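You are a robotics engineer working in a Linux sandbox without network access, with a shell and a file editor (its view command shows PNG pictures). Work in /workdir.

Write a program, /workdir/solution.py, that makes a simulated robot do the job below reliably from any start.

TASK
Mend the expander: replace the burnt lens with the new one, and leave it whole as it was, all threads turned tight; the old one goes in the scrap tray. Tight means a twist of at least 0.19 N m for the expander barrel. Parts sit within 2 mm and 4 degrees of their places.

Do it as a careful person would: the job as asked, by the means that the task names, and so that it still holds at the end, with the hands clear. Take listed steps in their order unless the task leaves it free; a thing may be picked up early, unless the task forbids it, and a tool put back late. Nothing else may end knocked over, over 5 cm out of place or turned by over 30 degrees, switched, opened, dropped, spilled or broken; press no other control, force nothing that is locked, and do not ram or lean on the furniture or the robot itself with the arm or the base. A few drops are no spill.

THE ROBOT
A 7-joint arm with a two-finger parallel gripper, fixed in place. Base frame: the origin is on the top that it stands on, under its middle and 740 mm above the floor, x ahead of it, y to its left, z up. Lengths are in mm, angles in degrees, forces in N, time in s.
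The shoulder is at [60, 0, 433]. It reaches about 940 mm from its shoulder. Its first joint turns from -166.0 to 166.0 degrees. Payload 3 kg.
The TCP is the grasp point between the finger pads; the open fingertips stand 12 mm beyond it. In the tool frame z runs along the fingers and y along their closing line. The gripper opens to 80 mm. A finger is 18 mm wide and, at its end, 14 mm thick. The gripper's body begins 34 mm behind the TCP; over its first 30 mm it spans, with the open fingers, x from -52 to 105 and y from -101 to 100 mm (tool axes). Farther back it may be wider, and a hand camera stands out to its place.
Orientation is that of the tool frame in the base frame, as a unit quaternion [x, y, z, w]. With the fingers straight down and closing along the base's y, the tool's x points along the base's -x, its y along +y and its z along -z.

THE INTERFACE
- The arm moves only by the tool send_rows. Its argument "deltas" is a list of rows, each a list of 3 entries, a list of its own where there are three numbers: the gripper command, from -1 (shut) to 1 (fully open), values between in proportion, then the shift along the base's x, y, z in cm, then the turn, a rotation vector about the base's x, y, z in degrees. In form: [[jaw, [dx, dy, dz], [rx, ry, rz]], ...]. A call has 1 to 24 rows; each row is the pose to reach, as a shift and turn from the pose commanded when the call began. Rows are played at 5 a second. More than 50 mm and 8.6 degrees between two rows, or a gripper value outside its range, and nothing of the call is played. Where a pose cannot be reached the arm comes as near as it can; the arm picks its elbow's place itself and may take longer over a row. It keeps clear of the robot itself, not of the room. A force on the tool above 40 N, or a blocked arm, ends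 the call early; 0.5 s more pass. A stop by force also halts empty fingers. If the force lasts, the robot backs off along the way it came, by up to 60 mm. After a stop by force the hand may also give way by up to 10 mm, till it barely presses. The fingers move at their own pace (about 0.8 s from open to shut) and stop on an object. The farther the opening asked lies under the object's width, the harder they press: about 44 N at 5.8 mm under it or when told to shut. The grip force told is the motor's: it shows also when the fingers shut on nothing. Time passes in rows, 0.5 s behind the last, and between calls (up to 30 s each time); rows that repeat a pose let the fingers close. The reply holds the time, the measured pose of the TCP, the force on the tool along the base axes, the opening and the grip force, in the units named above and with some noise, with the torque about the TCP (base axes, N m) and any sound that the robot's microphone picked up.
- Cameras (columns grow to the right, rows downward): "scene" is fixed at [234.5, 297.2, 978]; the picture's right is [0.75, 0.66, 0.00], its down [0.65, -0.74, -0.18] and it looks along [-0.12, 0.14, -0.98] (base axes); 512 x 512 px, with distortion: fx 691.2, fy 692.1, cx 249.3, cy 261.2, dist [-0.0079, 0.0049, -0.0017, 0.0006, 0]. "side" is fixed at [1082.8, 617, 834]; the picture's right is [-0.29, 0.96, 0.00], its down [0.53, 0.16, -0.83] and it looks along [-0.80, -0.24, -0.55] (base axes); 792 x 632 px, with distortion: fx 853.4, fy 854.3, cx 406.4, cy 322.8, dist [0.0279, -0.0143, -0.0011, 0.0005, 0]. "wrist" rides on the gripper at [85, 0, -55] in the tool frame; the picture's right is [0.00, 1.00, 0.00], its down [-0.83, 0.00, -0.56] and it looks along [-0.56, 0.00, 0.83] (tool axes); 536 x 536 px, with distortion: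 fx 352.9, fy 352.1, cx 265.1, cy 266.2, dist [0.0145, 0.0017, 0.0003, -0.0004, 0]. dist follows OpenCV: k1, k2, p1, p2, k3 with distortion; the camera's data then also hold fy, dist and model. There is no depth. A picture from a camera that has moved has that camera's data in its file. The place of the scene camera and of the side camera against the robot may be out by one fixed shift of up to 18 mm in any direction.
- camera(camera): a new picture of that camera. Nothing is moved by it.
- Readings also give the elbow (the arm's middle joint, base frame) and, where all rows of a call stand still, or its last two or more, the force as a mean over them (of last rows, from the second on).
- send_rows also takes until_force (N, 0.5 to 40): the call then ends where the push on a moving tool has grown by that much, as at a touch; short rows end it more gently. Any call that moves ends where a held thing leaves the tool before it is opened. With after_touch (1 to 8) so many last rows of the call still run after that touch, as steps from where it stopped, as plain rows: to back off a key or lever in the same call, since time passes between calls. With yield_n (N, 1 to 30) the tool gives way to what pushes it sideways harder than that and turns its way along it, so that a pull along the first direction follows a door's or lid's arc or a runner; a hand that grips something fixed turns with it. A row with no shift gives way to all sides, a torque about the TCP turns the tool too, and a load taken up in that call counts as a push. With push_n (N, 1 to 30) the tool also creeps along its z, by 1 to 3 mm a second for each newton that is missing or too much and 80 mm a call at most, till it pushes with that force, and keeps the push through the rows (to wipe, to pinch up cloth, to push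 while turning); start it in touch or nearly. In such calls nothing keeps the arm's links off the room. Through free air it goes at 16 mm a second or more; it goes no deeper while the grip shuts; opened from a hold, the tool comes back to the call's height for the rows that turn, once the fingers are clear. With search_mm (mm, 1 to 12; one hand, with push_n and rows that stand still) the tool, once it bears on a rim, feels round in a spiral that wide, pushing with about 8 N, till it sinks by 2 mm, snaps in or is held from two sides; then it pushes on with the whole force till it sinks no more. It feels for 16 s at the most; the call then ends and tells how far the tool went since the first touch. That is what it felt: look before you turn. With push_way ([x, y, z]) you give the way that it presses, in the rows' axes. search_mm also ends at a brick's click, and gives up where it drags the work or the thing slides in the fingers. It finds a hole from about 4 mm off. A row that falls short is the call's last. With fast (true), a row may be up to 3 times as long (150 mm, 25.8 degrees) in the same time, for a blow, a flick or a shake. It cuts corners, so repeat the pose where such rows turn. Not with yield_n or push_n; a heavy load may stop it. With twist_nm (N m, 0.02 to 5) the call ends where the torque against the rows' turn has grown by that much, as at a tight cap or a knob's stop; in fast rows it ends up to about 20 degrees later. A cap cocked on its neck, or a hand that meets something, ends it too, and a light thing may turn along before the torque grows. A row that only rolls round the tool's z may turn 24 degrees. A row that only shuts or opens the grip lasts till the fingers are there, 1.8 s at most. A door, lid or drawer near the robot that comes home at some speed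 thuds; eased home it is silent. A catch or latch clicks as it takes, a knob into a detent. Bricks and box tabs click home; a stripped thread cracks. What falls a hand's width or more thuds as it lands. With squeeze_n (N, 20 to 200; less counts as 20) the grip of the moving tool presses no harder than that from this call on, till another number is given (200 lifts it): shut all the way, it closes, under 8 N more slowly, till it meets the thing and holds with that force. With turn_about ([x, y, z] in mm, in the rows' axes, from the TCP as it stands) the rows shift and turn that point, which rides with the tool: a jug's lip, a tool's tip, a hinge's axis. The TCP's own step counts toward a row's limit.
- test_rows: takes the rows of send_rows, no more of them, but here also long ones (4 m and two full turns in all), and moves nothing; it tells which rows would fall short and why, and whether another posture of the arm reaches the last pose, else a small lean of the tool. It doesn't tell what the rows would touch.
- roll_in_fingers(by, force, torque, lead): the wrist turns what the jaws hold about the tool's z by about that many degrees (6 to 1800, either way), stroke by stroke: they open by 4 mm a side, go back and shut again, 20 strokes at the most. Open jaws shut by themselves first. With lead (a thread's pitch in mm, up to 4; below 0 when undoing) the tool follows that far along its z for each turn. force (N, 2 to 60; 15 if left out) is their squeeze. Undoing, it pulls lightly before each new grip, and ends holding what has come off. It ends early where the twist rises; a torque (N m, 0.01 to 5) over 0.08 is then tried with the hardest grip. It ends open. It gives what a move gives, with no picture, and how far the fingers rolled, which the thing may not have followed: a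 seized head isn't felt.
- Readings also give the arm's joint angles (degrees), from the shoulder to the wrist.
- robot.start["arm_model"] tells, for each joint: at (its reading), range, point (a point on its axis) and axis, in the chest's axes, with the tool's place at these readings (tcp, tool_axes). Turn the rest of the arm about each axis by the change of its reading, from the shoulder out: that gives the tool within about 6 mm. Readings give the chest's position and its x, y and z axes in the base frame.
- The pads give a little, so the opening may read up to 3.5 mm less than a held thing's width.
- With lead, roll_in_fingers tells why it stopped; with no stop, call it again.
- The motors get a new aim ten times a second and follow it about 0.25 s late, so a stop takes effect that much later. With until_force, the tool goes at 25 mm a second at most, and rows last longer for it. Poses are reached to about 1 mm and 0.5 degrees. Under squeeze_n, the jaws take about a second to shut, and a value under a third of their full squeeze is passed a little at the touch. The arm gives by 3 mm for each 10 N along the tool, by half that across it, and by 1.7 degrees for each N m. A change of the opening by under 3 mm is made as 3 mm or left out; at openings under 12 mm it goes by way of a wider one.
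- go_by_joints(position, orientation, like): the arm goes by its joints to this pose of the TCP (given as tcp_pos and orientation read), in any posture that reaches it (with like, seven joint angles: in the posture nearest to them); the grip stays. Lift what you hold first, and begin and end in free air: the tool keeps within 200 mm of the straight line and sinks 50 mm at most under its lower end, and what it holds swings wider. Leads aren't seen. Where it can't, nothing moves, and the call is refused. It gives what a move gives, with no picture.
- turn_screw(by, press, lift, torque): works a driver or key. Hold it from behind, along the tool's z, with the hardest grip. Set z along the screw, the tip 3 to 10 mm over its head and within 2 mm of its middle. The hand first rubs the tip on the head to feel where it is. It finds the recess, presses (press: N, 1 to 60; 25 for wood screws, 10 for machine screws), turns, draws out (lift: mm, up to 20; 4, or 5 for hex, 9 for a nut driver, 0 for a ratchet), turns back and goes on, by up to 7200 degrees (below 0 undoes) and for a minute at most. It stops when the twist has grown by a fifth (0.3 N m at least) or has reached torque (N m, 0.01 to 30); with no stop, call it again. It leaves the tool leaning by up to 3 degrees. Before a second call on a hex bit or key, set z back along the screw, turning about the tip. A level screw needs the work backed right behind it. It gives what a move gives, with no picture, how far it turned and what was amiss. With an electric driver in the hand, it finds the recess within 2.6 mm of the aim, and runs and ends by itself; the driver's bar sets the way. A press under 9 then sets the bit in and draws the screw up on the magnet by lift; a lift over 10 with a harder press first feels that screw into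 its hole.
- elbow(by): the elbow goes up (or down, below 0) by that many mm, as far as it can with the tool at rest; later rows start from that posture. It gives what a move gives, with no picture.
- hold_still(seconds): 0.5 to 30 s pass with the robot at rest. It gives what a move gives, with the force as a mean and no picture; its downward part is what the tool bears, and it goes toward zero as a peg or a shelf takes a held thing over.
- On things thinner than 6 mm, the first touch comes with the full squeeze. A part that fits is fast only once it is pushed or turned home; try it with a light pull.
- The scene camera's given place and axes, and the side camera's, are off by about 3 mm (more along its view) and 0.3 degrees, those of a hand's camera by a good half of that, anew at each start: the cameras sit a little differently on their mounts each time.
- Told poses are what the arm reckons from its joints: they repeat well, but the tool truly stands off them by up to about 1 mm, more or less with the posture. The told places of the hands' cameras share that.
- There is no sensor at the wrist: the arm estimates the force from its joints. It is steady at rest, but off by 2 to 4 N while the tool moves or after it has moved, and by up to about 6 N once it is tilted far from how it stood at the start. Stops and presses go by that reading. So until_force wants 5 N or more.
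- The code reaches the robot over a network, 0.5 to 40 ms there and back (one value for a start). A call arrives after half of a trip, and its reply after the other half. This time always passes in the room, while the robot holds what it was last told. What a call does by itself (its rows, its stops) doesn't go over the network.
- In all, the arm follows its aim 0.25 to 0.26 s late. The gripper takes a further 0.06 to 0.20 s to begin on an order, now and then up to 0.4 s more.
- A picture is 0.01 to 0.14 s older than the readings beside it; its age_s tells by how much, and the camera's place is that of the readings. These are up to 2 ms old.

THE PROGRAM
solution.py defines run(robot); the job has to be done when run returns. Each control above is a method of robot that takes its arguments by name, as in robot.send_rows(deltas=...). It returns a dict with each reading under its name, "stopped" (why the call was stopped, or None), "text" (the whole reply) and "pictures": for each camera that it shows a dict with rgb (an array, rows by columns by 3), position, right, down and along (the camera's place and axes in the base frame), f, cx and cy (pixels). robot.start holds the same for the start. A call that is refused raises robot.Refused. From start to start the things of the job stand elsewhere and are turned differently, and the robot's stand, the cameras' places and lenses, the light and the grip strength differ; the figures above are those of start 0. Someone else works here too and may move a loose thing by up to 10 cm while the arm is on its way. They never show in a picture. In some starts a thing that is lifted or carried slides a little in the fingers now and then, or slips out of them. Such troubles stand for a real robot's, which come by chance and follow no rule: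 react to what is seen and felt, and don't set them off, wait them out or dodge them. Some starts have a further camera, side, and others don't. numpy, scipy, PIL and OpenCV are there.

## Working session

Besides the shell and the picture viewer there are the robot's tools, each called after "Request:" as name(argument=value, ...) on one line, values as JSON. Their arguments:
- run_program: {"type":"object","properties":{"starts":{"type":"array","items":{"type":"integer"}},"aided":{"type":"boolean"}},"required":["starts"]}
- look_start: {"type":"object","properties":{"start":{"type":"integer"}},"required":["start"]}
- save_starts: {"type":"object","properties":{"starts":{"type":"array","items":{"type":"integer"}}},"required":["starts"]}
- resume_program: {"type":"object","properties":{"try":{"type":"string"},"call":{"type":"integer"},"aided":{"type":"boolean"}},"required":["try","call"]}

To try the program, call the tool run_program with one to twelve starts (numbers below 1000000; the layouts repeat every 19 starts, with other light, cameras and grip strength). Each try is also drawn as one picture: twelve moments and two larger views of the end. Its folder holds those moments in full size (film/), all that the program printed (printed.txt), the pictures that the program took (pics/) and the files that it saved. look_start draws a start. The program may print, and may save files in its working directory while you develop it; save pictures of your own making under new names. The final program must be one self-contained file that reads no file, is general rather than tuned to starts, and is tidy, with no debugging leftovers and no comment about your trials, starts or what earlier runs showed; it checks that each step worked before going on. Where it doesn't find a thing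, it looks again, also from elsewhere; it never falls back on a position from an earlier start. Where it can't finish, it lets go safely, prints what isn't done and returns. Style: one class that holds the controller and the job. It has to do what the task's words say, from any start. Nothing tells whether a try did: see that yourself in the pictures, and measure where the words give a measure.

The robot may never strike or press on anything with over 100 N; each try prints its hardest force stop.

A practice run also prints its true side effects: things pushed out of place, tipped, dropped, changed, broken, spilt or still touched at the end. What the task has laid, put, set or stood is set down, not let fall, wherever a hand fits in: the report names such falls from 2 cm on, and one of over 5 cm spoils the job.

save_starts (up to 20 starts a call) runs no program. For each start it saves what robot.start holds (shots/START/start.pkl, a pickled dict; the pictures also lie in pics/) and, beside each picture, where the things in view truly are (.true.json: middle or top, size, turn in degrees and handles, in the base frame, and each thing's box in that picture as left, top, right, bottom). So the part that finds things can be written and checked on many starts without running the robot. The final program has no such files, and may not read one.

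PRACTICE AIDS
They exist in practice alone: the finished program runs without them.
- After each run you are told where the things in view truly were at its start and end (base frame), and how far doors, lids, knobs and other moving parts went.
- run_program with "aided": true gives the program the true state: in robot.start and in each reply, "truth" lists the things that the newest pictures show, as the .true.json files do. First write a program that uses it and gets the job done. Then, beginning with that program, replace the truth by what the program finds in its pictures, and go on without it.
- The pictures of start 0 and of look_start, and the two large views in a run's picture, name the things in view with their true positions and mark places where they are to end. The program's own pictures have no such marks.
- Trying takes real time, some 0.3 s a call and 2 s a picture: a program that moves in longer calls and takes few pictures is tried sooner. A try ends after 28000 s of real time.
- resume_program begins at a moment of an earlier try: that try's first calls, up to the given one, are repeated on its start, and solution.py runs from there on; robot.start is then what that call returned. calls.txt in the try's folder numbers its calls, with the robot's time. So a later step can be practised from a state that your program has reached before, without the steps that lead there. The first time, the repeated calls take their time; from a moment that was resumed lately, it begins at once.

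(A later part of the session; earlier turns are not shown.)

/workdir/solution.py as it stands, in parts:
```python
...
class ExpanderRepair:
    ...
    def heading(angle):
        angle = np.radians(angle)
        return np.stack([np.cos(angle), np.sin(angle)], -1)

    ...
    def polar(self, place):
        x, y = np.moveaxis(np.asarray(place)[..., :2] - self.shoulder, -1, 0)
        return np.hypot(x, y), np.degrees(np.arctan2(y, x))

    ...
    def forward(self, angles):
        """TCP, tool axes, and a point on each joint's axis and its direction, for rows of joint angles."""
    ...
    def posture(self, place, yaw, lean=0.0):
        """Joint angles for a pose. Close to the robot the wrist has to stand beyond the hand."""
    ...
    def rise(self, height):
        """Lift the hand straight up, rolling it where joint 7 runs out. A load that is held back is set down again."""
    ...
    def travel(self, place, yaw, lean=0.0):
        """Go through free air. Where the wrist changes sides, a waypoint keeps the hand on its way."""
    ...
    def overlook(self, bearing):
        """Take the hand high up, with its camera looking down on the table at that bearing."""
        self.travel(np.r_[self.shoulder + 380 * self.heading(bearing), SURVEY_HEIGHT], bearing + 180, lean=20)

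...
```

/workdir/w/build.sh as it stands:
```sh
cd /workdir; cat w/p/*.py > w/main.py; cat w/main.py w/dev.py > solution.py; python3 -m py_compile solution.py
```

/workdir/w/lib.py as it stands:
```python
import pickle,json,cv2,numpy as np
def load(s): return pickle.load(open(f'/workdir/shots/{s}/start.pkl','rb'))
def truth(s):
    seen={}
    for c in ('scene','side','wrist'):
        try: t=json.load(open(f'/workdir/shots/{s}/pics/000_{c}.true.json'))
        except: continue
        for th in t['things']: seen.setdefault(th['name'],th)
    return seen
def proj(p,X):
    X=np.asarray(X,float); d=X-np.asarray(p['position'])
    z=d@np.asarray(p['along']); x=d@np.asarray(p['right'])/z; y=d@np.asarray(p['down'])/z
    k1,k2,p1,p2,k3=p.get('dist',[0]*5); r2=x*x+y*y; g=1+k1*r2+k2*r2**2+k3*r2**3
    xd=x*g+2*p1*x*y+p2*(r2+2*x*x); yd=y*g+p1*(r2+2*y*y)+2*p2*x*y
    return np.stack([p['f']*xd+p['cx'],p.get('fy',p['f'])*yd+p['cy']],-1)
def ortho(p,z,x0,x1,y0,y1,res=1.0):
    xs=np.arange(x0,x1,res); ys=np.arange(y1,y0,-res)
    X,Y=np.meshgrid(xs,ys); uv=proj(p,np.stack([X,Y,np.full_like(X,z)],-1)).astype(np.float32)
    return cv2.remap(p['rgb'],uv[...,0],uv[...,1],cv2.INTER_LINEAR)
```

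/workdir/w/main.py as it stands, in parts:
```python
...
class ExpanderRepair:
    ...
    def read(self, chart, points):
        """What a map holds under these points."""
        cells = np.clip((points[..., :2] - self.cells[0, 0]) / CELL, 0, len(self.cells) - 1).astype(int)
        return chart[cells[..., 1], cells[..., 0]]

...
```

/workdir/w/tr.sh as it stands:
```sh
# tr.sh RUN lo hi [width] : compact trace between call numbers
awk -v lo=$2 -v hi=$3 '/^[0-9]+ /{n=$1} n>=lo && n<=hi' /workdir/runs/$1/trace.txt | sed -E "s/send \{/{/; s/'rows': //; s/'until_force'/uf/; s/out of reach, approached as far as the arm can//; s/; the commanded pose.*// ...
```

Request:
run_program(starts=[67,68,69,70,71,72,76,79,81,83,84,85])

```text
start 67: the program ran to its end; ended at 416 s after 275 calls; force stops 0; side effects: none; picture: runs/040_start67/film.png
truly, at the start (base frame, mm): new lens middle [378.0, -21.0, 9.0], turned 133.0 degrees; output lens middle [280.0, 47.0, 83.0], turned 0.0 degrees; pressure ring middle [280.0, 47.0, 95.0], turned 0.0 degrees; expander barrel middle [280.0, 47.0, 69.0], turned 0.0 degrees; exp scrap top [496.0, 13.0, 4.0], turned -84.0 degrees; scrap tray middle [496.0, 13.0, 13.0], turned -84.0 degrees
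truly, at the end (base frame, mm): new lens middle [281.0, 47.0, 46.0], turned 131.0 degrees; output lens middle [281.0, 47.0, 83.0], turned 55.0 degrees; pressure ring middle [281.0, 46.0, 95.0], turned 54.0 degrees; expander barrel middle [280.0, 47.0, 69.0], turned -5.0 degrees; burnt lens middle [494.0, 14.0, 13.0], turned 132.0 degrees; exp scrap top [496.0, 13.0, 4.0], turned -84.0 degrees; scrap tray middle [496.0, 13.0, 13.0], turned -84.0 degrees; slotted post middle [635.0, 157.0, 55.0], turned -2.0 degrees; expander leaflet middle [258.0, 286.0, 133.0], turned -13.0 degrees
The expander is mended.

start 68: the program ran to its end; ended at 238 s after 200 calls; force stops 0; side effects: exp lens on the floor; picture: runs/040_start68/film.png
truly, at the start (base frame, mm): new lens middle [168.0, -356.0, 9.0], turned -170.0 degrees; output lens middle [97.0, -280.0, 83.0], turned -90.0 degrees; pressure ring middle [97.0, -280.0, 95.0], turned -90.0 degrees; expander barrel middle [97.0, -280.0, 69.0], turned -90.0 degrees; exp scrap top [30.0, -448.0, 4.0], turned -21.0 degrees; expander leaflet middle [337.0, -291.0, 133.0], turned -97.0 degrees
truly, at the end (base frame, mm): new lens middle [26.0, -167.0, 21.0], turned 39.0 degrees; spacer tube middle [-87.0, -436.0, 15.0], turned -162.0 degrees; output lens middle [-87.0, -436.0, 33.0], turned -163.0 degrees; pressure ring middle [-87.0, -436.0, 45.0], turned -163.0 degrees; expander barrel middle [-40.0, -303.0, 39.0], turned -82.0 degrees; burnt lens middle [32.0, -448.0, 13.0], turned 41.0 degrees; exp scrap top [30.0, -448.0, 4.0], turned -21.0 degrees; expander leaflet middle [338.0, -291.0, 133.0], turned -97.0 degrees; scrap tray middle [30.0, -448.0, 13.0], turned -21.0 degrees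; slotted post middle [207.0, -635.0, 55.0], turned -92.0 degrees; guard roof middle [62.0, -670.0, 16.0], turned -90.0 degrees; beam dump middle [207.0, -725.0, 18.0], turned -90.0 degrees
Stopped: the hand has no room for the new lens.
While withdrawing: the hand has no room for the new lens.
  ! 200 send 198  ['heard: thud']
Not done: the new lens is not fitted; the expander is not whole; the barrel has not been tightened.

start 69: the program ran to its end; ended at 374 s after 237 calls; force stops 0; side effects: none; picture: runs/040_start69/film.png
truly, at the start (base frame, mm): new lens middle [49.0, 349.0, 9.0], turned -9.0 degrees; output lens middle [153.0, 330.0, 83.0], turned 90.0 degrees; pressure ring middle [153.0, 330.0, 95.0], turned 90.0 degrees; expander barrel middle [153.0, 330.0, 69.0], turned 90.0 degrees; exp scrap top [129.0, 543.0, 4.0], turned 88.0 degrees; expander leaflet middle [-131.0, 447.0, 133.0], turned 99.0 degrees; slotted post middle [43.0, 685.0, 55.0], turned 88.0 degrees; scrap tray middle [129.0, 543.0, 13.0], turned 88.0 degrees
truly, at the end (base frame, mm): new lens middle [153.0, 330.0, 46.0], turned -8.0 degrees; output lens middle [154.0, 330.0, 83.0], turned 90.0 degrees; pressure ring middle [154.0, 330.0, 95.0], turned 90.0 degrees; expander barrel middle [153.0, 330.0, 69.0], turned -177.0 degrees; burnt lens middle [129.0, 541.0, 13.0], turned 24.0 degrees; exp scrap top [129.0, 543.0, 4.0], turned 88.0 degrees; scrap tray middle [129.0, 543.0, 13.0], turned 88.0 degrees; expander leaflet middle [-131.0, 447.0, 133.0], turned 99.0 degrees
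The expander is mended.

start 70: the program ran to its end; ended at 295 s after 239 calls; force stops 0; side effects: none; picture: runs/040_start70/film.png
truly, at the start (base frame, mm): new lens middle [441.0, -29.0, 9.0], turned 178.0 degrees; output lens middle [280.0, 47.0, 83.0], turned 0.0 degrees; pressure ring middle [280.0, 47.0, 95.0], turned 0.0 degrees; expander barrel middle [280.0, 47.0, 69.0], turned 0.0 degrees; exp scrap top [401.0, 124.0, 4.0], turned -67.0 degrees; expander leaflet middle [409.0, 341.0, 133.0], turned 6.0 degrees; scrap tray middle [401.0, 124.0, 13.0], turned -67.0 degrees; slotted post middle [635.0, 157.0, 55.0], turned -2.0 degrees
truly, at the end (base frame, mm): new lens middle [280.0, 47.0, 46.0], turned 144.0 degrees; spacer tube middle [428.0, -17.0, 15.0], turned 70.0 degrees; output lens middle [428.0, -17.0, 33.0], turned 70.0 degrees; pressure ring middle [428.0, -17.0, 45.0], turned 70.0 degrees; expander barrel middle [308.0, -89.0, 39.0], turned 8.0 degrees; exp scrap top [401.0, 124.0, 4.0], turned -67.0 degrees; scrap tray middle [401.0, 124.0, 13.0], turned -67.0 degrees; slotted post middle [635.0, 157.0, 55.0], turned -2.0 degrees; guard roof middle [670.0, 12.0, 16.0], turned 0.0 degrees; expander leaflet middle [409.0, 341.0, 133.0], turned 6.0 degrees; beam dump middle [725.0, 157.0, 18.0], turned 0.0 degrees; knurled nut middle [817.0, -88.0, 15.0], turned 0.0 degrees
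Stopped: the hand has no room for the spacer.
Not done: the expander is not whole; the barrel has not been tightened.

start 71: the program ran to its end; ended at 289 s after 239 calls; force stops 0; side effects: none; picture: runs/040_start71/film.png
truly, at the start (base frame, mm): new lens middle [38.0, -449.0, 9.0], turned 152.0 degrees; output lens middle [97.0, -280.0, 83.0], turned -90.0 degrees; pressure ring middle [97.0, -280.0, 95.0], turned -90.0 degrees; expander barrel middle [97.0, -280.0, 69.0], turned -90.0 degrees; exp scrap top [206.0, -402.0, 4.0], turned -53.0 degrees; guard roof middle [62.0, -670.0, 16.0], turned -90.0 degrees; slotted post middle [207.0, -635.0, 55.0], turned -92.0 degrees; scrap tray middle [206.0, -402.0, 13.0], turned -53.0 degrees
truly, at the end (base frame, mm): new lens middle [97.0, -280.0, 46.0], turned 152.0 degrees; spacer tube middle [56.0, -412.0, 15.0], turned 2.0 degrees; output lens middle [56.0, -412.0, 33.0], turned 2.0 degrees; pressure ring middle [56.0, -413.0, 45.0], turned 1.0 degrees; expander barrel middle [-29.0, -220.0, 39.0], turned -62.0 degrees; burnt lens middle [207.0, -403.0, 13.0], turned -102.0 degrees; exp scrap top [206.0, -402.0, 4.0], turned -53.0 degrees; scrap tray middle [206.0, -402.0, 13.0], turned -53.0 degrees; slotted post middle [207.0, -635.0, 55.0], turned -92.0 degrees; guard roof middle [62.0, -670.0, 16.0], turned -90.0 degrees; expander leaflet middle [403.0, -389.0, 133.0], turned -88.0 degrees; beam dump middle [207.0, -725.0, 18.0], turned -90.0 degrees; knurled nut middle [-38.0, -817.0, 15.0], turned -90.0 degrees
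Stopped: the hand has no room for the spacer.
Not done: the expander is not whole; the barrel has not been tightened.

start 72: the program ran to its end; ended at 387 s after 284 calls; force stops 0; side effects: none; picture: runs/040_start72/film.png
truly, at the start (base frame, mm): new lens middle [384.0, 212.0, 9.0], turned -87.0 degrees; output lens middle [200.0, 196.0, 83.0], turned 45.0 degrees; pressure ring middle [200.0, 196.0, 95.0], turned 45.0 degrees; expander barrel middle [200.0, 196.0, 69.0], turned 45.0 degrees; exp scrap top [305.0, 326.0, 4.0], turned -137.0 degrees; expander leaflet middle [61.0, 472.0, 133.0], turned 44.0 degrees; scrap tray middle [305.0, 326.0, 13.0], turned -137.0 degrees; slotted post middle [373.0, 525.0, 55.0], turned 43.0 degrees; guard roof middle [501.0, 447.0, 16.0], turned 45.0 degrees; beam dump middle [437.0, 588.0, 18.0], turned 45.0 degrees
truly, at the end (base frame, mm): new lens middle [384.0, 212.0, 9.0], turned -87.0 degrees; spacer tube middle [200.0, 196.0, 65.0], turned 44.0 degrees; output lens middle [200.0, 196.0, 83.0], turned 44.0 degrees; pressure ring middle [200.0, 196.0, 95.0], turned 44.0 degrees; expander barrel middle [298.0, 93.0, 39.0], turned 90.0 degrees; burnt lens middle [200.0, 196.0, 46.0], turned 45.0 degrees; exp scrap top [305.0, 326.0, 4.0], turned -137.0 degrees; scrap tray middle [305.0, 326.0, 13.0], turned -137.0 degrees; expander leaflet middle [61.0, 472.0, 133.0], turned 44.0 degrees; slotted post middle [373.0, 525.0, 55.0], turned 43.0 degrees; guard roof middle [501.0, 447.0, 16.0], turned 45.0 degrees
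Taking stock: the spacer could not be taken where it was.
Taking stock: the parts in the expander lay askew.
Taking stock: the parts in the expander lay askew.
Taking stock: the parts in the expander lay askew.
Stopped: the parts in the expander lay askew.
Not done: the burnt lens is not in the scrap tray; the new lens is not fitted; the expander is not whole; the barrel has not been tightened.

start 76: the program ran to its end; ended at 199 s after 198 calls; force stops 0; side effects: none; picture: runs/040_start76/film.png
truly, at the start (base frame, mm): new lens middle [234.0, 335.0, 9.0], turned 35.0 degrees; output lens middle [94.0, 302.0, 83.0], turned 45.0 degrees; pressure ring middle [94.0, 302.0, 95.0], turned 45.0 degrees; expander barrel middle [94.0, 302.0, 69.0], turned 45.0 degrees; exp scrap top [122.0, 473.0, 4.0], turned 52.0 degrees; slotted post middle [267.0, 631.0, 55.0], turned 43.0 degrees; guard roof middle [394.0, 553.0, 16.0], turned 45.0 degrees; scrap tray middle [122.0, 473.0, 13.0], turned 52.0 degrees; beam dump middle [331.0, 694.0, 18.0], turned 45.0 degrees; knurled nut middle [569.0, 586.0, 15.0], turned 45.0 degrees
truly, at the end (base frame, mm): new lens middle [234.0, 335.0, 9.0], turned 35.0 degrees; pressure ring middle [-48.0, 348.0, 8.0], turned 180.0 degrees; expander barrel middle [224.0, 188.0, 39.0], turned 26.0 degrees; burnt lens middle [94.0, 302.0, 46.0], turned 45.0 degrees; exp scrap top [122.0, 473.0, 4.0], turned 52.0 degrees; expander leaflet middle [-74.0, 613.0, 133.0], turned 40.0 degrees; scrap tray middle [122.0, 473.0, 13.0], turned 52.0 degrees
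  ! 95 send 142 row 4: the held thing left the tool; the comm []
Taking stock: the spacer has slipped out of the fingers.
Stopped: the hand has no room for the spacer.
While withdrawing: the hand has no room for the spacer.
  ! 198 send 283  ['heard: thud']
Not done: the burnt lens is not in the scrap tray; the new lens is not fitted; the expander is not whole; the barrel has not been tightened.

start 79: the program ran to its end; ended at 322 s after 287 calls; force stops 0; side effects: none; picture: runs/040_start79/film.png
truly, at the start (base frame, mm): new lens middle [297.0, -6.0, 9.0], turned 123.0 degrees; output lens middle [280.0, 147.0, 83.0], turned 0.0 degrees; pressure ring middle [280.0, 147.0, 95.0], turned 0.0 degrees; expander barrel middle [280.0, 147.0, 69.0], turned 0.0 degrees; exp scrap top [411.0, 175.0, 4.0], turned -78.0 degrees; scrap tray middle [411.0, 175.0, 13.0], turned -78.0 degrees; slotted post middle [635.0, 257.0, 55.0], turned -2.0 degrees; guard roof middle [670.0, 112.0, 16.0], turned 0.0 degrees
truly, at the end (base frame, mm): new lens middle [280.0, 147.0, 46.0], turned 122.0 degrees; spacer tube middle [390.0, 196.0, 25.0], turned -93.0 degrees; output lens middle [417.0, 206.0, 25.0], turned -83.0 degrees; pressure ring middle [444.0, 204.0, 24.0], turned -98.0 degrees; expander barrel middle [428.0, 56.0, 39.0], turned -64.0 degrees; burnt lens middle [437.0, 148.0, 13.0], turned 139.0 degrees; exp scrap top [413.0, 175.0, 4.0], turned -79.0 degrees; scrap tray middle [413.0, 175.0, 13.0], turned -79.0 degrees; expander leaflet middle [303.0, 429.0, 133.0], turned 12.0 degrees; slotted post middle [635.0, 257.0, 55.0], turned -2.0 degrees; guard roof middle [670.0, 112.0, 16.0], turned 0.0 degrees; beam dump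 middle [725.0, 257.0, 18.0], turned 0.0 degrees
  ! 107 send 147 row 4: the held thing left the tool; the comm []
Taking stock: the spacer has slipped out of the fingers.
Stopped: the hand has no room for the spacer.
While withdrawing: the hand has no room for the spacer.
  ! 287 send 201  ['heard: thud']
Not done: the expander is not whole; the barrel has not been tightened.

start 81: the program ran to its end; ended at 281 s after 223 calls; force stops 0; side effects: none; picture: runs/040_start81/film.png
truly, at the start (base frame, mm): new lens middle [64.0, 331.0, 9.0], turned -2.0 degrees; output lens middle [129.0, 267.0, 83.0], turned 45.0 degrees; pressure ring middle [129.0, 267.0, 95.0], turned 45.0 degrees; expander barrel middle [129.0, 267.0, 69.0], turned 45.0 degrees; exp scrap top [282.0, 204.0, 4.0], turned -112.0 degrees; scrap tray middle [282.0, 204.0, 13.0], turned -112.0 degrees; slotted post middle [303.0, 595.0, 55.0], turned 43.0 degrees; guard roof middle [430.0, 518.0, 16.0], turned 45.0 degrees
truly, at the end (base frame, mm): new lens middle [201.0, 488.0, 9.0], turned -23.0 degrees; spacer tube middle [368.0, 297.0, 15.0], turned -18.0 degrees; output lens middle [368.0, 296.0, 33.0], turned -18.0 degrees; pressure ring middle [367.0, 297.0, 45.0], turned -18.0 degrees; expander barrel middle [236.0, 356.0, 39.0], turned 7.0 degrees; burnt lens middle [282.0, 205.0, 13.0], turned 65.0 degrees; exp scrap top [282.0, 204.0, 4.0], turned -112.0 degrees; slotted post middle [303.0, 595.0, 55.0], turned 43.0 degrees; guard roof middle [430.0, 518.0, 16.0], turned 45.0 degrees; beam dump middle [366.0, 659.0, 18.0], turned 45.0 degrees; expander leaflet middle [-78.0, 443.0, 133.0], turned 54.0 degrees; scrap tray middle [282.0, 204.0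, 13.0], turned -112.0 degrees; guard base middle [546.0, 698.0, 70.0], turned 45.0 degrees; guard leaflet middle [349.0, 895.0, 133.0], turned 45.0 degrees
Stopped: the hand has no room for the new lens.
Not done: the new lens is not fitted; the expander is not whole; the barrel has not been tightened.

start 83: the program ran to its end; ended at 301 s after 291 calls; force stops 0; side effects: none; picture: runs/040_start83/film.png
truly, at the start (base frame, mm): new lens middle [347.0, -17.0, 9.0], turned 150.0 degrees; output lens middle [280.0, 97.0, 83.0], turned 0.0 degrees; pressure ring middle [280.0, 97.0, 95.0], turned 0.0 degrees; expander barrel middle [280.0, 97.0, 69.0], turned 0.0 degrees; exp scrap top [419.0, 124.0, 4.0], turned 118.0 degrees; expander leaflet middle [304.0, 388.0, 133.0], turned 1.0 degrees; scrap tray middle [419.0, 124.0, 13.0], turned 118.0 degrees
truly, at the end (base frame, mm): new lens middle [280.0, 97.0, 46.0], turned 151.0 degrees; spacer tube middle [281.0, 97.0, 65.0], turned 0.0 degrees; output lens middle [281.0, 97.0, 83.0], turned 0.0 degrees; pressure ring middle [281.0, 97.0, 95.0], turned 0.0 degrees; expander barrel middle [186.0, 224.0, 31.0], turned 124.0 degrees; burnt lens middle [435.0, 115.0, 13.0], turned -60.0 degrees; exp scrap top [447.0, 107.0, 4.0], turned 111.0 degrees; scrap tray middle [447.0, 107.0, 13.0], turned 111.0 degrees; expander leaflet middle [304.0, 396.0, 133.0], turned 0.0 degrees; slotted post middle [635.0, 207.0, 55.0], turned -2.0 degrees; guard roof middle [670.0, 62.0, 16.0], turned 0.0 degrees
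Stopped: the hand has no room for the barrel.
While withdrawing: the hand has no room for the barrel.
  ! 291 send 269  ['heard: thud']
Not done: the expander is not whole; the barrel has not been tightened.

start 84: the program ran to its end; ended at 448 s after 310 calls; force stops 0; side effects: none; picture: runs/040_start84/film.png
truly, at the start (base frame, mm): new lens middle [270.0, 280.0, 9.0], turned 39.0 degrees; output lens middle [94.0, 302.0, 83.0], turned 45.0 degrees; pressure ring middle [94.0, 302.0, 95.0], turned 45.0 degrees; expander barrel middle [94.0, 302.0, 69.0], turned 45.0 degrees; exp scrap top [240.0, 414.0, 4.0], turned 160.0 degrees; expander leaflet middle [-78.0, 431.0, 133.0], turned 55.0 degrees; slotted post middle [267.0, 631.0, 55.0], turned 43.0 degrees; scrap tray middle [240.0, 414.0, 13.0], turned 160.0 degrees
truly, at the end (base frame, mm): new lens middle [94.0, 302.0, 46.0], turned 96.0 degrees; output lens middle [94.0, 302.0, 83.0], turned 60.0 degrees; pressure ring middle [94.0, 302.0, 95.0], turned 60.0 degrees; expander barrel middle [94.0, 302.0, 69.0], turned -12.0 degrees; burnt lens middle [241.0, 415.0, 13.0], turned -24.0 degrees; exp scrap top [240.0, 414.0, 4.0], turned 160.0 degrees; expander leaflet middle [-78.0, 431.0, 133.0], turned 55.0 degrees; scrap tray middle [240.0, 414.0, 13.0], turned 160.0 degrees
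The expander is mended.

start 85: the program ran to its end; ended at 461 s after 336 calls; force stops 0; side effects: none; picture: runs/040_start85/film.png
truly, at the start (base frame, mm): new lens middle [261.0, 327.0, 9.0], turned 105.0 degrees; output lens middle [94.0, 302.0, 83.0], turned 45.0 degrees; pressure ring middle [94.0, 302.0, 95.0], turned 45.0 degrees; expander barrel middle [94.0, 302.0, 69.0], turned 45.0 degrees; exp scrap top [178.0, 454.0, 4.0], turned 27.0 degrees
truly, at the end (base frame, mm): new lens middle [94.0, 302.0, 46.0], turned -150.0 degrees; output lens middle [94.0, 302.0, 83.0], turned 1.0 degrees; pressure ring middle [94.0, 302.0, 95.0], turned 1.0 degrees; expander barrel middle [94.0, 302.0, 69.0], turned 17.0 degrees; burnt lens middle [176.0, 456.0, 13.0], turned 123.0 degrees; exp scrap top [179.0, 454.0, 4.0], turned 27.0 degrees; expander leaflet middle [-140.0, 460.0, 133.0], turned 42.0 degrees; scrap tray middle [179.0, 454.0, 13.0], turned 27.0 degrees
The expander is mended.
```

```bash
cd /workdir; sh w/tr.sh 040_start70 205 239 170 | sed -E 's/R[0-9]+ //; s/np.float64//'
```

```text
205 go_b {} t276.2 p[346.4,86.8,203.3] yaw 19.5 tilt 10.3 F[0.5,-1.4,-2.3] w41.0 38.9 q[39,-7,-39,173,-63,3,-137]  
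206 go_by_joints REFUSED it found no way there; nothing moved
207 go_by_joints REFUSED it found no way there; nothing moved
208 go_by_joints REFUSED it found no way there; nothing moved
209 go_by_joints REFUSED it found no way there; nothing moved
210 go_by_joints REFUSED it found no way there; nothing moved
211 go_by_joints REFUSED it found no way there; nothing moved
212 go_by_joints REFUSED it found no way there; nothing moved
213 go_by_joints REFUSED it found no way there; nothing moved
214 go_by_joints REFUSED it found no way there; nothing moved
215 go_by_joints REFUSED it found no way there; nothing moved
216 go_by_joints REFUSED it found no way there; nothing moved
217 go_by_joints REFUSED it found no way there; nothing moved
218 go_by_joints REFUSED it found no way there; nothing moved
219 go_by_joints REFUSED it found no way there; nothing moved
220 go_by_joints REFUSED it found no way there; nothing moved
221 go_by_joints REFUSED it found no way there; nothing moved
222 go_by_joints REFUSED it found no way there; nothing moved
223 go_by_joints REFUSED it found no way there; nothing moved
224 go_by_joints REFUSED it found no way there; nothing moved
225 go_by_joints REFUSED it found no way there; nothing moved
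226 go_by_joints REFUSED it found no way there; nothing moved
227 go_by_joints REFUSED it found no way there; nothing moved
228 go_by_joints REFUSED it found no way there; nothing moved
229 go_by_joints REFUSED it found no way there; nothing moved
230 go_by_joints REFUSED it found no way there; nothing moved
  # Traceback (most recent call last):
  File "solution.py",line 941,in run
    self.mend()
    ~~~~~~~~~^^
  File "solution.py",line 921,in mend
    while self.step():
          ~~~~~~~~~^^
  File "solution.py",line 907,in step
    self.insert()
    ~~~~~~~~~~~^^
  File "solution.py",line 779,in insert
    seat,yaw = self.carry(lambda: self.seat(load))
                ~~~~~~~~~~^^^^^^^^^^^^^^^^^^^^^^^^^
  File "solution.py",line 738,in carry
    yaw = self.yaws[self.held] = self.station(self.held,place,-self.hang[0])
                                 ~~~~~~~~~~~~^^^^^^^^^^^^^^^^^^^^^^^^^^^^^^^^^
  File "solution.py",line 498,in station
    raise RuntimeError(f"the hand has no room for the {load[0]}")
RuntimeError: the hand has no room for the spacer

231 go_b {} t282.6 p[428.1,-16.5,148.6] yaw 81.1 tilt 0.1 F[0.5,-0.8,-1.3] w40.8 39.2 q[-2,12,0,160,1,8,95]  
232 test_rows {(9,-1.0,[-0.2,-0.2,-125.6])} every row is in reach
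233 camera []
  # hold spacer 2.0 [  0.55   0.   -26.6 ]
234 {uf: 8,(22,-1.0,[-0.2,-0.2,-109.0])} t288.2 p[428.0,-16.9,39.8] yaw 81.1 tilt 0.3 F[0.0,-1.7,-1.7] w40.8 38.9 q[-3,36,1,151,3,-8,93]  
235 {uf: 6,(13,-1.0,[-0.1,0.2,-14.7])} t290.8 p[428.0,-17.2,29.5] yaw 81.0 tilt 0.3 F[0.2,-0.4,-2.1] w40.8 39.1 q[-2,38,0,150,3,-9,93] stopped in row 11: FORCE
  # lowered spacer [428.   -16.12   0.  ] 0.9
236 {(2,(0.32),[0.0,0.0,0.0])} t291.9 p[428.0,-17.2,29.5] yaw 81.0 tilt 0.3 F[0.5,-0.8,-0.6] w52.8 0.0 q[-2,38,0,150,3,-9,93]  
237 {(6,(0.32),[0.0,0.0,110.5])} t293.6 p[427.6,-16.7,140.3] yaw 81.0 tilt 0.3 F[-0.4,-1.1,1.7] w52.8 0.1 q[0,13,-2,159,4,6,93]  
238 camera []
239 {(2,(0.32),[0.0,0.0,29.7])} t295.4 p[427.7,-16.6,169.8] yaw 81.0 tilt 0.3 F[0.2,-0.9,-0.3] w52.8 0.2 q[2,7,-4,161,2,11,94]  
```

```bash
cd /workdir; cat w/rl.py; for r in 68 70 71 76 79 81 83; do echo == $r; sh w/tr.sh 040_start$r 0 400 170 | sed -E 's/R[0-9]+ //; s/np.float64//; s/ F\[[^]]*\]//; s/go_by_joints REFUSED.*/X/' | grep -E "^[0-9]+ (X|go_b|\{)" | awk '{ if ($2=="X") {c++; if (c==1) {a=p2; b=p1}} else { if (c>3 && !done) {print a; print b; print c " refusals"; done=1}; c=0; p2=p1; p1=$0} }'; done
```

```text
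"""replay helpers: pictures of a run with their camera data"""
import pickle,glob,cv2,numpy as np,sys,os
sys.path.insert(0,'/workdir/w')
from lib import load
exec(open('/workdir/w/main.py').read())
np.set_printoptions(precision=2,suppress=True,linewidth=200)
class R: pass
def openrun(name):
    L=pickle.load(open(f'/workdir/runs/{name}/log.pkl','rb')); fs=sorted(glob.glob(f'/workdir/runs/{name}/pics/*_wrist.png'))
    fs=[f for f in fs if not os.path.basename(f).startswith('000')]
    assert len(fs)==len(L['pics']),(len(fs),len(L['pics']))
    P={}; T={}
    for f,(n,rep,pics,last) in zip(fs,L['pics']):
        for t in rep.get('truth',[]) or []: T[t['name']]=t
        P[n]=dict(pics['wrist'],rgb=cv2.imread(f)[...,::-1].copy(),last=last,truth=dict(T),shown={t['name'] for t in rep.get('truth',[]) or []})
    r=R(); r.start=load(int(name.split('start')[1])%19); e=ExpanderRepair(r); e.log=lambda *a:None
    ks=sorted(P)[:3]; e.table_colour=np.median([P[k]['rgb'][40:330,140:400] for k in ks],(0,1,2)).astype(np.float32)
    for l in open(f'/workdir/runs/{name}/trace.txt'):
        if 'calibrated' in l: e.mount=np.array(l.split('[')[-1].split(']')[0].split(),float)[-3:]
    return e,P
def sheet(ims,cols=4,sz=400,fn='/workdir/w/a.png'):
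    out=[]
    for lab,im in ims:
        if im.dtype!=np.uint8: im=(np.clip(im,0,1)*255).astype(np.uint8)
        if im.ndim==2: im=np.dstack([im]*3)
        im=cv2.resize(np.ascontiguousarray(im[...,::-1]),(sz,sz),interpolation=cv2.INTER_AREA); cv2.putText(im,str(lab),(5,18),0,0.55,(0,255,0),2); out.append(im)
    while len(out)%cols: out.append(np.zeros_like(out[0]))
    cv2.imwrite(fn,np.vstack([np.hstack(out[i:i+cols]) for i in range(0,len(out),cols)]))
== 68
161 go_b {} t235.1 p[172.2,-355.1,187.0] yaw 160.2 tilt 12.3 w41.0 35.0 q[-109,7,22,162,-55,-1,-11]  
164 go_b {} t236.7 p[164.3,-353.0,198.3] yaw 152.9 tilt 13.8 w41.0 34.8 q[-137,6,49,165,-48,-2,-14]  
35 refusals
== 70
166 go_b {} t231.2 p[411.6,11.5,161.9] yaw -102.6 tilt 7.7 w40.5 39.3 q[-12,9,2,161,-60,2,-27]  
168 go_b {} t232.4 p[354.2,69.1,168.4] yaw -102.8 tilt 7.3 w40.5 39.3 q[-24,6,19,167,-77,0,-5]  
4 refusals
== 71
199 go_b {} t269.3 p[55.7,-389.2,188.9] yaw -171.0 tilt 13.5 w41.2 23.3 q[-104,7,2,159,-57,-1,-53]  
201 go_b {} t270.7 p[85.5,-382.5,195.9] yaw -146.8 tilt 13.8 w41.2 23.0 q[-112,6,13,162,-51,-2,-79]  
29 refusals
== 76
162 go_b {} t196.2 p[-139.7,460.1,281.0] yaw -46.9 tilt 28.8 w41.2 25.4 q[160,18,-59,131,-114,-20,90]  
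164 go_b {} t197.0 p[-142.8,461.5,283.1] yaw -53.8 tilt 28.9 w41.2 25.8 q[162,19,-62,131,-112,-21,97]  
33 refusals
== 79
227 go_b {} t317.3 p[386.1,181.0,195.6] yaw -13.3 tilt 14.0 w40.9 39.0 q[-4,5,18,160,-70,0,-80]  
229 go_b {} t318.6 p[365.1,196.9,200.8] yaw -0.3 tilt 13.9 w40.9 38.8 q[-8,3,27,165,-56,-2,-103]  
57 refusals
== 81
199 go_b {} t262.5 p[84.9,356.4,183.6] yaw 40.5 tilt 11.2 w41.0 35.6 q[44,7,27,165,-51,-2,-97]  
201 go_b {} t264.0 p[69.9,358.0,192.9] yaw 48.7 tilt 12.4 w41.0 35.6 q[17,8,54,164,-59,0,-97]  
13 refusals
== 83
79 go_b {} t122.4 p[382.0,99.4,193.8] yaw -1.3 tilt 11.7 w53.0 23.0 q[58,14,-52,149,-130,-15,-38]  
81 go_b {} t123.2 p[434.7,78.1,205.6] yaw -14.9 tilt 16.2 w53.0 23.1 q[57,16,-56,144,-125,-15,-32]  
4 refusals
```

```bash
cd /workdir; ls runs/040_start70; sed -n '205,208p' runs/040_start70/calls.txt | cut -c1-400; python3 - <<'E'
exec(open('/workdir/w/rl.py').read())
s=load(0); m=s['arm_model']; 
for k,v in m.items(): print(k,np.array(v).round(2).tolist() if not isinstance(v,str) else v)
E
for p in 037 038 039 040; do echo $p $(cat runs/${p}_start*/trace.txt | grep -c "go_b {") $(cat runs/${p}_start*/trace.txt | grep -c "REFUSED"); done
```

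```text
calls.txt
film
film.png
log.pkl
pics
printed.txt
solution.py
trace.txt
at [38.42, -29.49, 0.47, 154.15, 0.3, 55.36, 38.66]
range [[-164.0, 164.0], [-99.0, 99.0], [-164.0, 164.0], [6.0, 174.0], [-164.0, 164.0], [-33.0, 179.0], [-209.0, 119.0]]
point [[60.0, 0.0, 0.0], [60.0, 0.0, 0.0], [-61.9, -96.7, 275.1], [-6.0, -51.5, 315.7], [277.0, 175.5, 165.2], [277.0, 175.5, 165.2], [345.6, 230.4, 58.1]]
axis [[0.0, 0.0, 1.0], [-0.62, 0.78, 0.0], [-0.39, -0.31, 0.87], [-0.63, 0.78, -0.0], [0.64, 0.51, -0.57], [-0.62, 0.78, 0.0], [-0.0, -0.0, -1.0]]
037 244 11
038 373 36
039 395 47
040 465 516Traceback (most recent call last):
  File "<stdin>", line 3, in <module>
numpy._core._exceptions._UFuncOutputCastingError: Cannot cast ufunc 'multiply' output from dtype('float64') to dtype('bool') with casting rule 'same_kind'
```

```bash
cd /workdir; cat w/exp.sh; cat > w/gb.py <<'E'

def _run(robot):
    e = ExpanderRepair(robot); e.log = lambda *a: None
    rng = np.random.default_rng(int(robot.start['pictures']['wrist']['rgb'].sum()) % 100000)
    e.rise(400); e.overlook(-30); e.travel(np.array([400., -150, 160]), -60)
    data = []
    def go(goal, kind):
        tcp, tool, _, _ = e.forward(goal[None]); q0 = e.now['joint angles']
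        try:
            e.now = robot.go_by_joints(position=tcp[0].tolist(), like=goal.tolist(), orientation=Rotation.from_matrix(tool[0]).as_quat().tolist())
            data.append((kind, q0, goal, e.now['joint angles'], e.now['tcp_pos'], e.now['stopped'])); return True
        except robot.Refused as x:
            data.append((kind, q0, goal, None, None, str(x))); return False
    for i in range(170):
        close = i % 2 == 0 if i % 8 < 6 else rng.random() < .5
        reach = rng.uniform(222, 330) if close else rng.uniform(330, 480)
        place = np.r_[e.shoulder + reach * e.heading(rng.uniform(-55, 0)), rng.choice([140, 150, 170, 180])]
        yaw = e.polar(place)[1] + rng.uniform(-130, 130) - (0 if close else 60)
        goal = e.posture(place, yaw)
        if goal[6] < -200 or goal[6] > 110: continue
        if not go(goal, 'direct'):
            if go(goal, 'again'): continue
            mid = (goal + e.now['joint angles']) / 2
            if go(mid, 'half'): go(goal, 'rest')
    pickle.dump(data, open('gb.pkl', 'wb'))
E
sh w/build.sh; cat w/gb.py >> solution.py
```

```text
# usage: sh w/exp.sh START < tail
cd /workdir; cat w/p/*.py > w/main.py; cat w/main.py w/dev.py - > solution.py
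python3 - $1 <<'E'
import sys
s=open('/workdir/solution.py').read()
s=s.replace('robot.start["arm_model"]','MODEL').replace("class ExpanderRepair:","import pickle\nS0=pickle.load(open('/workdir/shots/%s/start.pkl','rb')); MODEL=S0['arm_model']\nclass ExpanderRepair:"%sys.argv[1]).replace('+ robot.start["chest position"], self.tool\n','+ robot.start["chest position"], Rotation.from_quat(S0["orientation"]).as_matrix()\n')
open('/workdir/solution.py','w').write(s)
E
```

Request:
run_program(starts=[2,21,40,10,29,13])

```text
start 2: the program ran to its end; ended at 626 s after 162 calls; force stops 0; side effects: none; picture: runs/041_start2/film.png
truly, at the start (base frame, mm): new lens middle [262.0, -25.0, 9.0], turned 94.0 degrees; output lens middle [280.0, 47.0, 83.0], turned 0.0 degrees; pressure ring middle [280.0, 47.0, 95.0], turned 0.0 degrees; expander barrel middle [280.0, 47.0, 69.0], turned 0.0 degrees; exp scrap top [495.0, 92.0, 4.0], turned -2.0 degrees; scrap tray middle [495.0, 92.0, 13.0], turned -2.0 degrees; slotted post middle [635.0, 157.0, 55.0], turned -2.0 degrees; guard roof middle [670.0, 12.0, 16.0], turned 0.0 degrees; beam dump middle [725.0, 157.0, 18.0], turned 0.0 degrees
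truly, at the end (base frame, mm): new lens middle [262.0, -25.0, 9.0], turned 94.0 degrees; output lens middle [280.0, 47.0, 83.0], turned 0.0 degrees; pressure ring middle [280.0, 47.0, 95.0], turned 0.0 degrees; expander barrel middle [280.0, 47.0, 69.0], turned 0.0 degrees; exp scrap top [495.0, 92.0, 4.0], turned -2.0 degrees; scrap tray middle [495.0, 92.0, 13.0], turned -2.0 degrees; guard roof middle [670.0, 12.0, 16.0], turned 0.0 degrees

start 21: the program ran to its end; ended at 4 s after 4 calls; force stops 1, the hardest at 40 N; side effects: none; picture: runs/041_start21/film.png
truly, at the start (base frame, mm): new lens middle [262.0, -25.0, 9.0], turned 94.0 degrees; output lens middle [280.0, 47.0, 83.0], turned 0.0 degrees; pressure ring middle [280.0, 47.0, 95.0], turned 0.0 degrees; expander barrel middle [280.0, 47.0, 69.0], turned 0.0 degrees; exp scrap top [495.0, 92.0, 4.0], turned -2.0 degrees; expander leaflet middle [165.0, 327.0, 133.0], turned -12.0 degrees; slotted post middle [635.0, 157.0, 55.0], turned -2.0 degrees; scrap tray middle [495.0, 92.0, 13.0], turned -2.0 degrees
truly, at the end (base frame, mm): new lens middle [262.0, -25.0, 9.0], turned 94.0 degrees; output lens middle [280.0, 47.0, 83.0], turned 0.0 degrees; pressure ring middle [280.0, 47.0, 95.0], turned 0.0 degrees; expander barrel middle [280.0, 47.0, 69.0], turned 0.0 degrees; exp scrap top [495.0, 92.0, 4.0], turned -2.0 degrees; expander leaflet middle [165.0, 327.0, 133.0], turned -12.0 degrees; slotted post middle [635.0, 157.0, 55.0], turned -2.0 degrees
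  ! 1 send 388 row 2: the force on the tool passed its limit ['the wrist leant on something, up to 10 N']
^^^
  File "solution.py", line 1007, in _run
    e.rise(400); e.overlook(-30); e.travel(np.array([400., -150, 160]), -60)
    ~~~~~~^^^^^
  File "solution.py", line 451, in rise
    raise InterruptedError("the hand was held back on its way up")
InterruptedError: the hand was held back on its way up

start 40: the program ran to its end; ended at 602 s after 155 calls; force stops 0; side effects: none; picture: runs/041_start40/film.png
truly, at the start (base frame, mm): new lens middle [262.0, -25.0, 9.0], turned 94.0 degrees; output lens middle [280.0, 47.0, 83.0], turned 0.0 degrees; pressure ring middle [280.0, 47.0, 95.0], turned 0.0 degrees; expander barrel middle [280.0, 47.0, 69.0], turned 0.0 degrees; exp scrap top [495.0, 92.0, 4.0], turned -2.0 degrees; expander leaflet middle [165.0, 327.0, 133.0], turned -12.0 degrees
truly, at the end (base frame, mm): new lens middle [262.0, -25.0, 9.0], turned 94.0 degrees; output lens middle [280.0, 47.0, 83.0], turned 0.0 degrees; pressure ring middle [280.0, 47.0, 95.0], turned 0.0 degrees; expander barrel middle [280.0, 47.0, 69.0], turned 0.0 degrees; exp scrap top [495.0, 92.0, 4.0], turned -2.0 degrees; scrap tray middle [495.0, 92.0, 13.0], turned -2.0 degrees; guard roof middle [670.0, 12.0, 16.0], turned 0.0 degrees; slotted post middle [635.0, 157.0, 55.0], turned -2.0 degrees; beam dump middle [725.0, 157.0, 18.0], turned 0.0 degrees

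start 10: the program ran to its end; ended at 622 s after 162 calls; force stops 0; side effects: none; picture: runs/041_start10/film.png
truly, at the start (base frame, mm): new lens middle [378.0, -21.0, 9.0], turned 133.0 degrees; output lens middle [280.0, 47.0, 83.0], turned 0.0 degrees; pressure ring middle [280.0, 47.0, 95.0], turned 0.0 degrees; expander barrel middle [280.0, 47.0, 69.0], turned 0.0 degrees; exp scrap top [496.0, 13.0, 4.0], turned -84.0 degrees; scrap tray middle [496.0, 13.0, 13.0], turned -84.0 degrees; guard roof middle [670.0, 12.0, 16.0], turned 0.0 degrees
truly, at the end (base frame, mm): new lens middle [378.0, -21.0, 9.0], turned 133.0 degrees; output lens middle [280.0, 47.0, 83.0], turned 0.0 degrees; pressure ring middle [280.0, 47.0, 95.0], turned 0.0 degrees; expander barrel middle [280.0, 47.0, 69.0], turned 0.0 degrees; exp scrap top [496.0, 13.0, 4.0], turned -84.0 degrees; scrap tray middle [496.0, 13.0, 13.0], turned -84.0 degrees; expander leaflet middle [258.0, 286.0, 133.0], turned -13.0 degrees; guard roof middle [670.0, 12.0, 16.0], turned 0.0 degrees; slotted post middle [635.0, 157.0, 55.0], turned -2.0 degrees

start 29: the program ran to its end; ended at 619 s after 161 calls; force stops 0; side effects: none; picture: runs/041_start29/film.png
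truly, at the start (base frame, mm): new lens middle [378.0, -21.0, 9.0], turned 133.0 degrees; output lens middle [280.0, 47.0, 83.0], turned 0.0 degrees; pressure ring middle [280.0, 47.0, 95.0], turned 0.0 degrees; expander barrel middle [280.0, 47.0, 69.0], turned 0.0 degrees; exp scrap top [496.0, 13.0, 4.0], turned -84.0 degrees; scrap tray middle [496.0, 13.0, 13.0], turned -84.0 degrees
truly, at the end (base frame, mm): new lens middle [378.0, -21.0, 9.0], turned 133.0 degrees; output lens middle [280.0, 47.0, 83.0], turned 0.0 degrees; pressure ring middle [280.0, 47.0, 95.0], turned 0.0 degrees; expander barrel middle [280.0, 47.0, 69.0], turned 0.0 degrees; exp scrap top [496.0, 13.0, 4.0], turned -84.0 degrees; scrap tray middle [496.0, 13.0, 13.0], turned -84.0 degrees; guard roof middle [670.0, 12.0, 16.0], turned 0.0 degrees; slotted post middle [635.0, 157.0, 55.0], turned -2.0 degrees; knurled nut middle [817.0, -88.0, 15.0], turned 0.0 degrees; beam dump middle [725.0, 157.0, 18.0], turned 0.0 degrees; knurled nut middle [859.0, -88.0, 15.0], turned 0.0 degrees; nut board middle [880.0, -88.0, 8.0], turned 0.0 degrees; expander leaflet middle [258.0, 286.0, 133.0], turned -13.0 degrees

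start 13: the program ran to its end; ended at 581 s after 153 calls; force stops 0; side effects: none; picture: runs/041_start13/film.png
truly, at the start (base frame, mm): new lens middle [441.0, -29.0, 9.0], turned 178.0 degrees; output lens middle [280.0, 47.0, 83.0], turned 0.0 degrees; pressure ring middle [280.0, 47.0, 95.0], turned 0.0 degrees; expander barrel middle [280.0, 47.0, 69.0], turned 0.0 degrees; exp scrap top [401.0, 124.0, 4.0], turned -67.0 degrees; slotted post middle [635.0, 157.0, 55.0], turned -2.0 degrees; scrap tray middle [401.0, 124.0, 13.0], turned -67.0 degrees; expander leaflet middle [409.0, 341.0, 133.0], turned 6.0 degrees; guard roof middle [670.0, 12.0, 16.0], turned 0.0 degrees; beam dump middle [725.0, 157.0, 18.0], turned 0.0 degrees
truly, at the end (base frame, mm): new lens middle [441.0, -29.0, 9.0], turned 178.0 degrees; output lens middle [280.0, 47.0, 83.0], turned 0.0 degrees; pressure ring middle [280.0, 47.0, 95.0], turned 0.0 degrees; expander barrel middle [280.0, 47.0, 69.0], turned 0.0 degrees; exp scrap top [401.0, 124.0, 4.0], turned -67.0 degrees
```

```bash
cd /workdir; head -5 runs/041_start21/trace.txt | cut -c1-400; python3 - <<'E'
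import pickle,glob
for f in sorted(glob.glob('/workdir/shots/*/start.pkl'),key=lambda f:int(f.split('/')[-2])):
    s=pickle.load(open(f,'rb')); print(f.split('/')[-2],s['tcp_pos'],[round(v) for v in s['joint angles']],end=' | ')
E
grep -l "leant" runs/*/trace.txt | head -20
```

```text
1 send {'rows': (2, 1.0, [0.0, 0.0, 29.9], [0.0, 0.0, 0.0])} R1 t1.3 p[446.2, 333.8, 387.8] yaw 179.9 tilt 0.0 F[-0.1, 0.9, -0.1] T[0.04, -0.09, -0.13] w80.1 0.1 q[39, -3, 1, 129, 0, 54, 40] stopped in row 2: the force on the tool passed its limit at 40 N (the readings are from after the stop); the commanded pose is now the measured one ['the wrist leant on something, up to 10 N']
Traceback (most recent call last):
  File "solution.py", line 999, in run
    try: _run(p)
         ~~~~^^^
0 [345.5, 230.4, 391.1] [38, -30, 0, 154, 0, 55, 39] | 1 [76.3, -479.8, 309.0] [-88, -1, 0, 140, 0, 41, -88] | 2 [473.0, -19.8, 330.4] [-2, -14, -1, 151, 0, 44, -2] | 3 [235.6, 393.9, 289.3] [62, -6, 4, 150, 1, 36, 66] | 4 [109.5, -414.9, 389.8] [-83, -20, 0, 146, 0, 54, -83] | 5 [162.2, 464.6, 348.2] [74, -6, 3, 139, 0, 47, 77] | 6 [383.1, -298.4, 303.2] [-41, -7, -2, 148, 0, 39, -42] | 7 [464.1, 140.9, 283.1] [16, -6, 3, 150, 0, 35, 19] | 8 [176.5, 484.1, 288.5] [75, 4, 2, 137, 0, 39, 77] | 9 [372.7, 358.3, 349.4] [46, -6, 3, 139, 0, 47, 48] | 10 [418.8, -179.1, 316.7] [-26, -15, -1, 154, 0, 41, -26] | 11 [124.6, -490.1, 307.4] [-82, 1, -1, 137, 0, 42, -82] | 12 [249.5, 416.0, 317.7] [62, -6, 3, 144, 0, 42, 65] | 13 [471.4, 77.1, 377.3] [8, -18, 3, 147, 1, 52, 10] | 14 [-124.9, -484.9, 358.6] [-110, 0, -1, 130, 0, 50, -111] | 15 [210.6, 317.1, 390.9] [63, -33, 1, 157, 1, 56, 64] | 16 [311.9, -432.5, 360.9] [-59, -3, 0, 133, 0, 50, -60] | 17 [107.8, -378.3, 351.0] [-82, -23, -1, 155, 0, 48, -82] | 18 [392.4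, 116.1, 378.1] [18, -32, 1, 158, 1, 53, 19] | 19 [356.9, 224.5, 379.7] [36, -27, 1, 154, 0, 53, 37] | runs/027_start30/trace.txt
runs/031_start2/trace.txt
runs/041_start21/trace.txt
```

View /workdir/runs/041_start21/film.png

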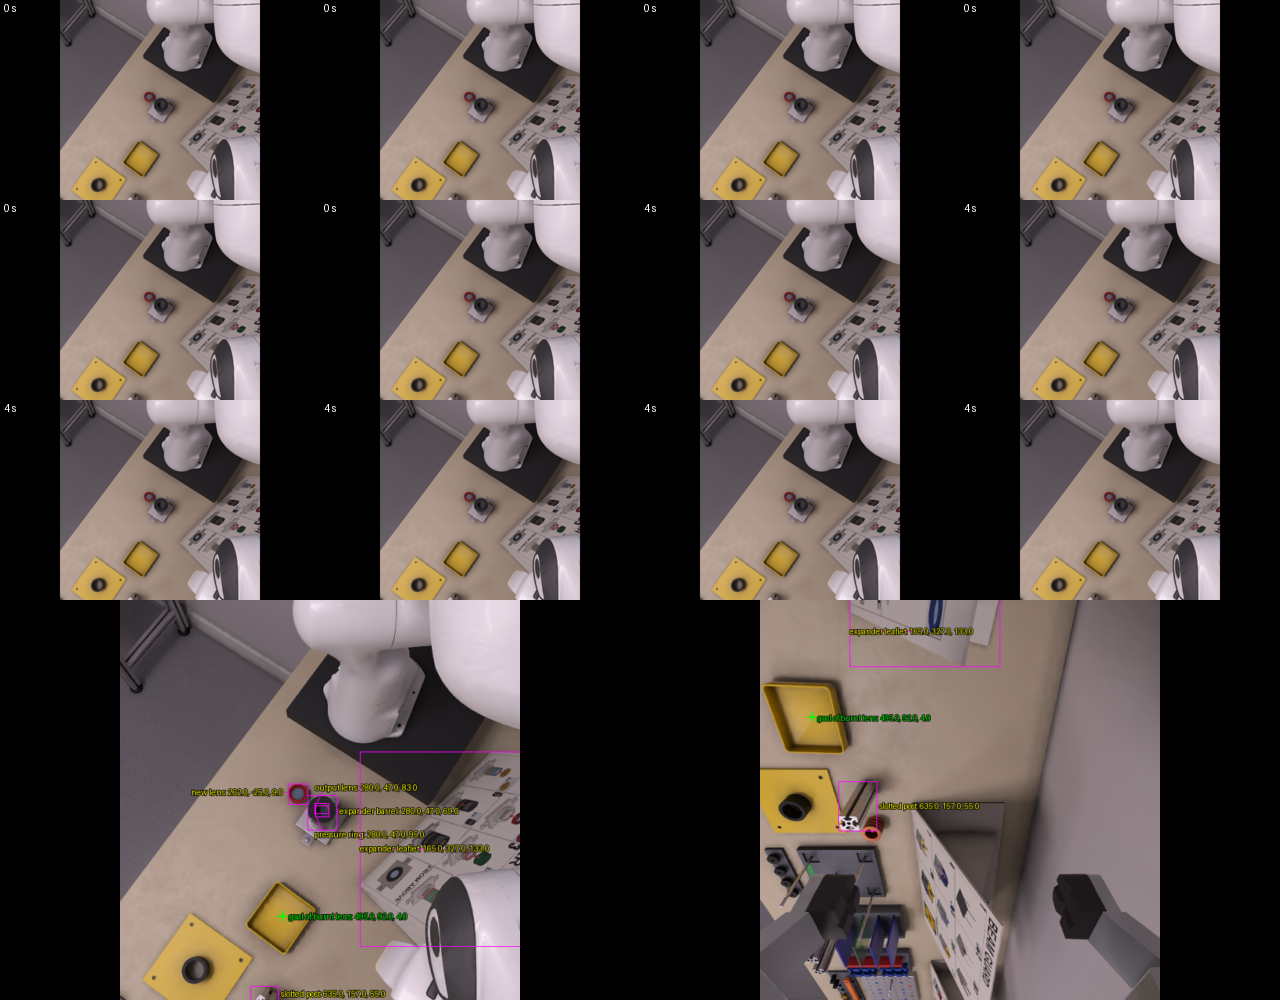

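```bash
cd /workdir; grep -h -B1 "leant" runs/027_start30/trace.txt runs/031_start2/trace.txt | cut -c1-260; ls runs/041_start21/pics runs/041_start21/film shots/2/pics; python3 - <<'E'
import cv2,glob,numpy as np
ims=[]
for s in range(19):
    f=glob.glob(f'/workdir/shots/{s}/pics/*side.png')
    if f:
        im=cv2.resize(cv2.imread(f[0]),(396,316),interpolation=cv2.INTER_AREA); cv2.putText(im,str(s),(5,20),0,0.7,(0,255,0),2); ims.append(im)
print(len(ims))
while len(ims)%4: ims.append(ims[0]*0)
cv2.imwrite('/workdir/w/a.png',np.vstack([np.hstack(ims[i:i+4]) for i in range(0,len(ims),4)]))
E
```

```text
94 camera []
95 go_b {} R293 t164.3 p[424.1, -97.0, 399.4] yaw 164.5 tilt 20.6 F[-0.6, -2.6, 0.3] T[0.36, 0.03, -0.16] w65.0 0.1 q[-15, -14, 0, 137, 0, 78, 0] the arm was blocked; the commanded pose is now the measured one ['the wrist leant on something, up to 21 N']
96 camera []
97 go_b {} R323 t180.9 p[182.3, -359.5, 399.5] yaw 109.1 tilt 20.2 F[0.2, -1.5, -1.6] T[0.2, 0.2, -0.22] w65.0 0.1 q[-68, -14, -3, 136, 0, 77, 0]  ['the wrist leant on something, up to 11 N']
--
184 send {'until_force': 8, 'rows': (21, -1.0, [0.0, -0.1, -101.5], [-0.1, -0.1, -0.3])} R392 t287.0 p[476.2, 236.3, 33.6] yaw -30.6 tilt 0.2 F[-0.1, 1.2, -0.6] T[-0.14, 0.16, -0.06] w40.5 39.8 q[28, 41, 0, 133, -1, 5, -118]  
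185 send {'until_force': 6, 'rows': (13, -1.0, [0.1, -0.4, -14.4], [-0.1, -0.1, 0.2])} R394 t289.8 p[476.6, 235.9, 23.4] yaw -30.6 tilt 0.3 F[-0.9, -0.3, 1.9] T[0.07, 0.04, -0.06] w40.5 39.6 q[29, 43, 0, 131, -1, 4, -118] stopped in row 11: the force on the to
runs/041_start21/film:
00_0s.png
01_0s.png
02_0s.png
03_0s.png
04_0s.png
05_0s.png
06_4s.png
07_4s.png
08_4s.png
09_4s.png
10_4s.png
11_4s.png

runs/041_start21/pics:
000_scene.json
000_scene.png
000_side.json
000_side.png
000_wrist.json
000_wrist.png
002_wrist.json
002_wrist.png
004_wrist.json
004_wrist.png

shots/2/pics:
000_scene.json
000_scene.png
000_scene.true.json
000_side.json
000_side.png
000_side.true.json
000_wrist.json
000_wrist.png
000_wrist.true.json
19
```

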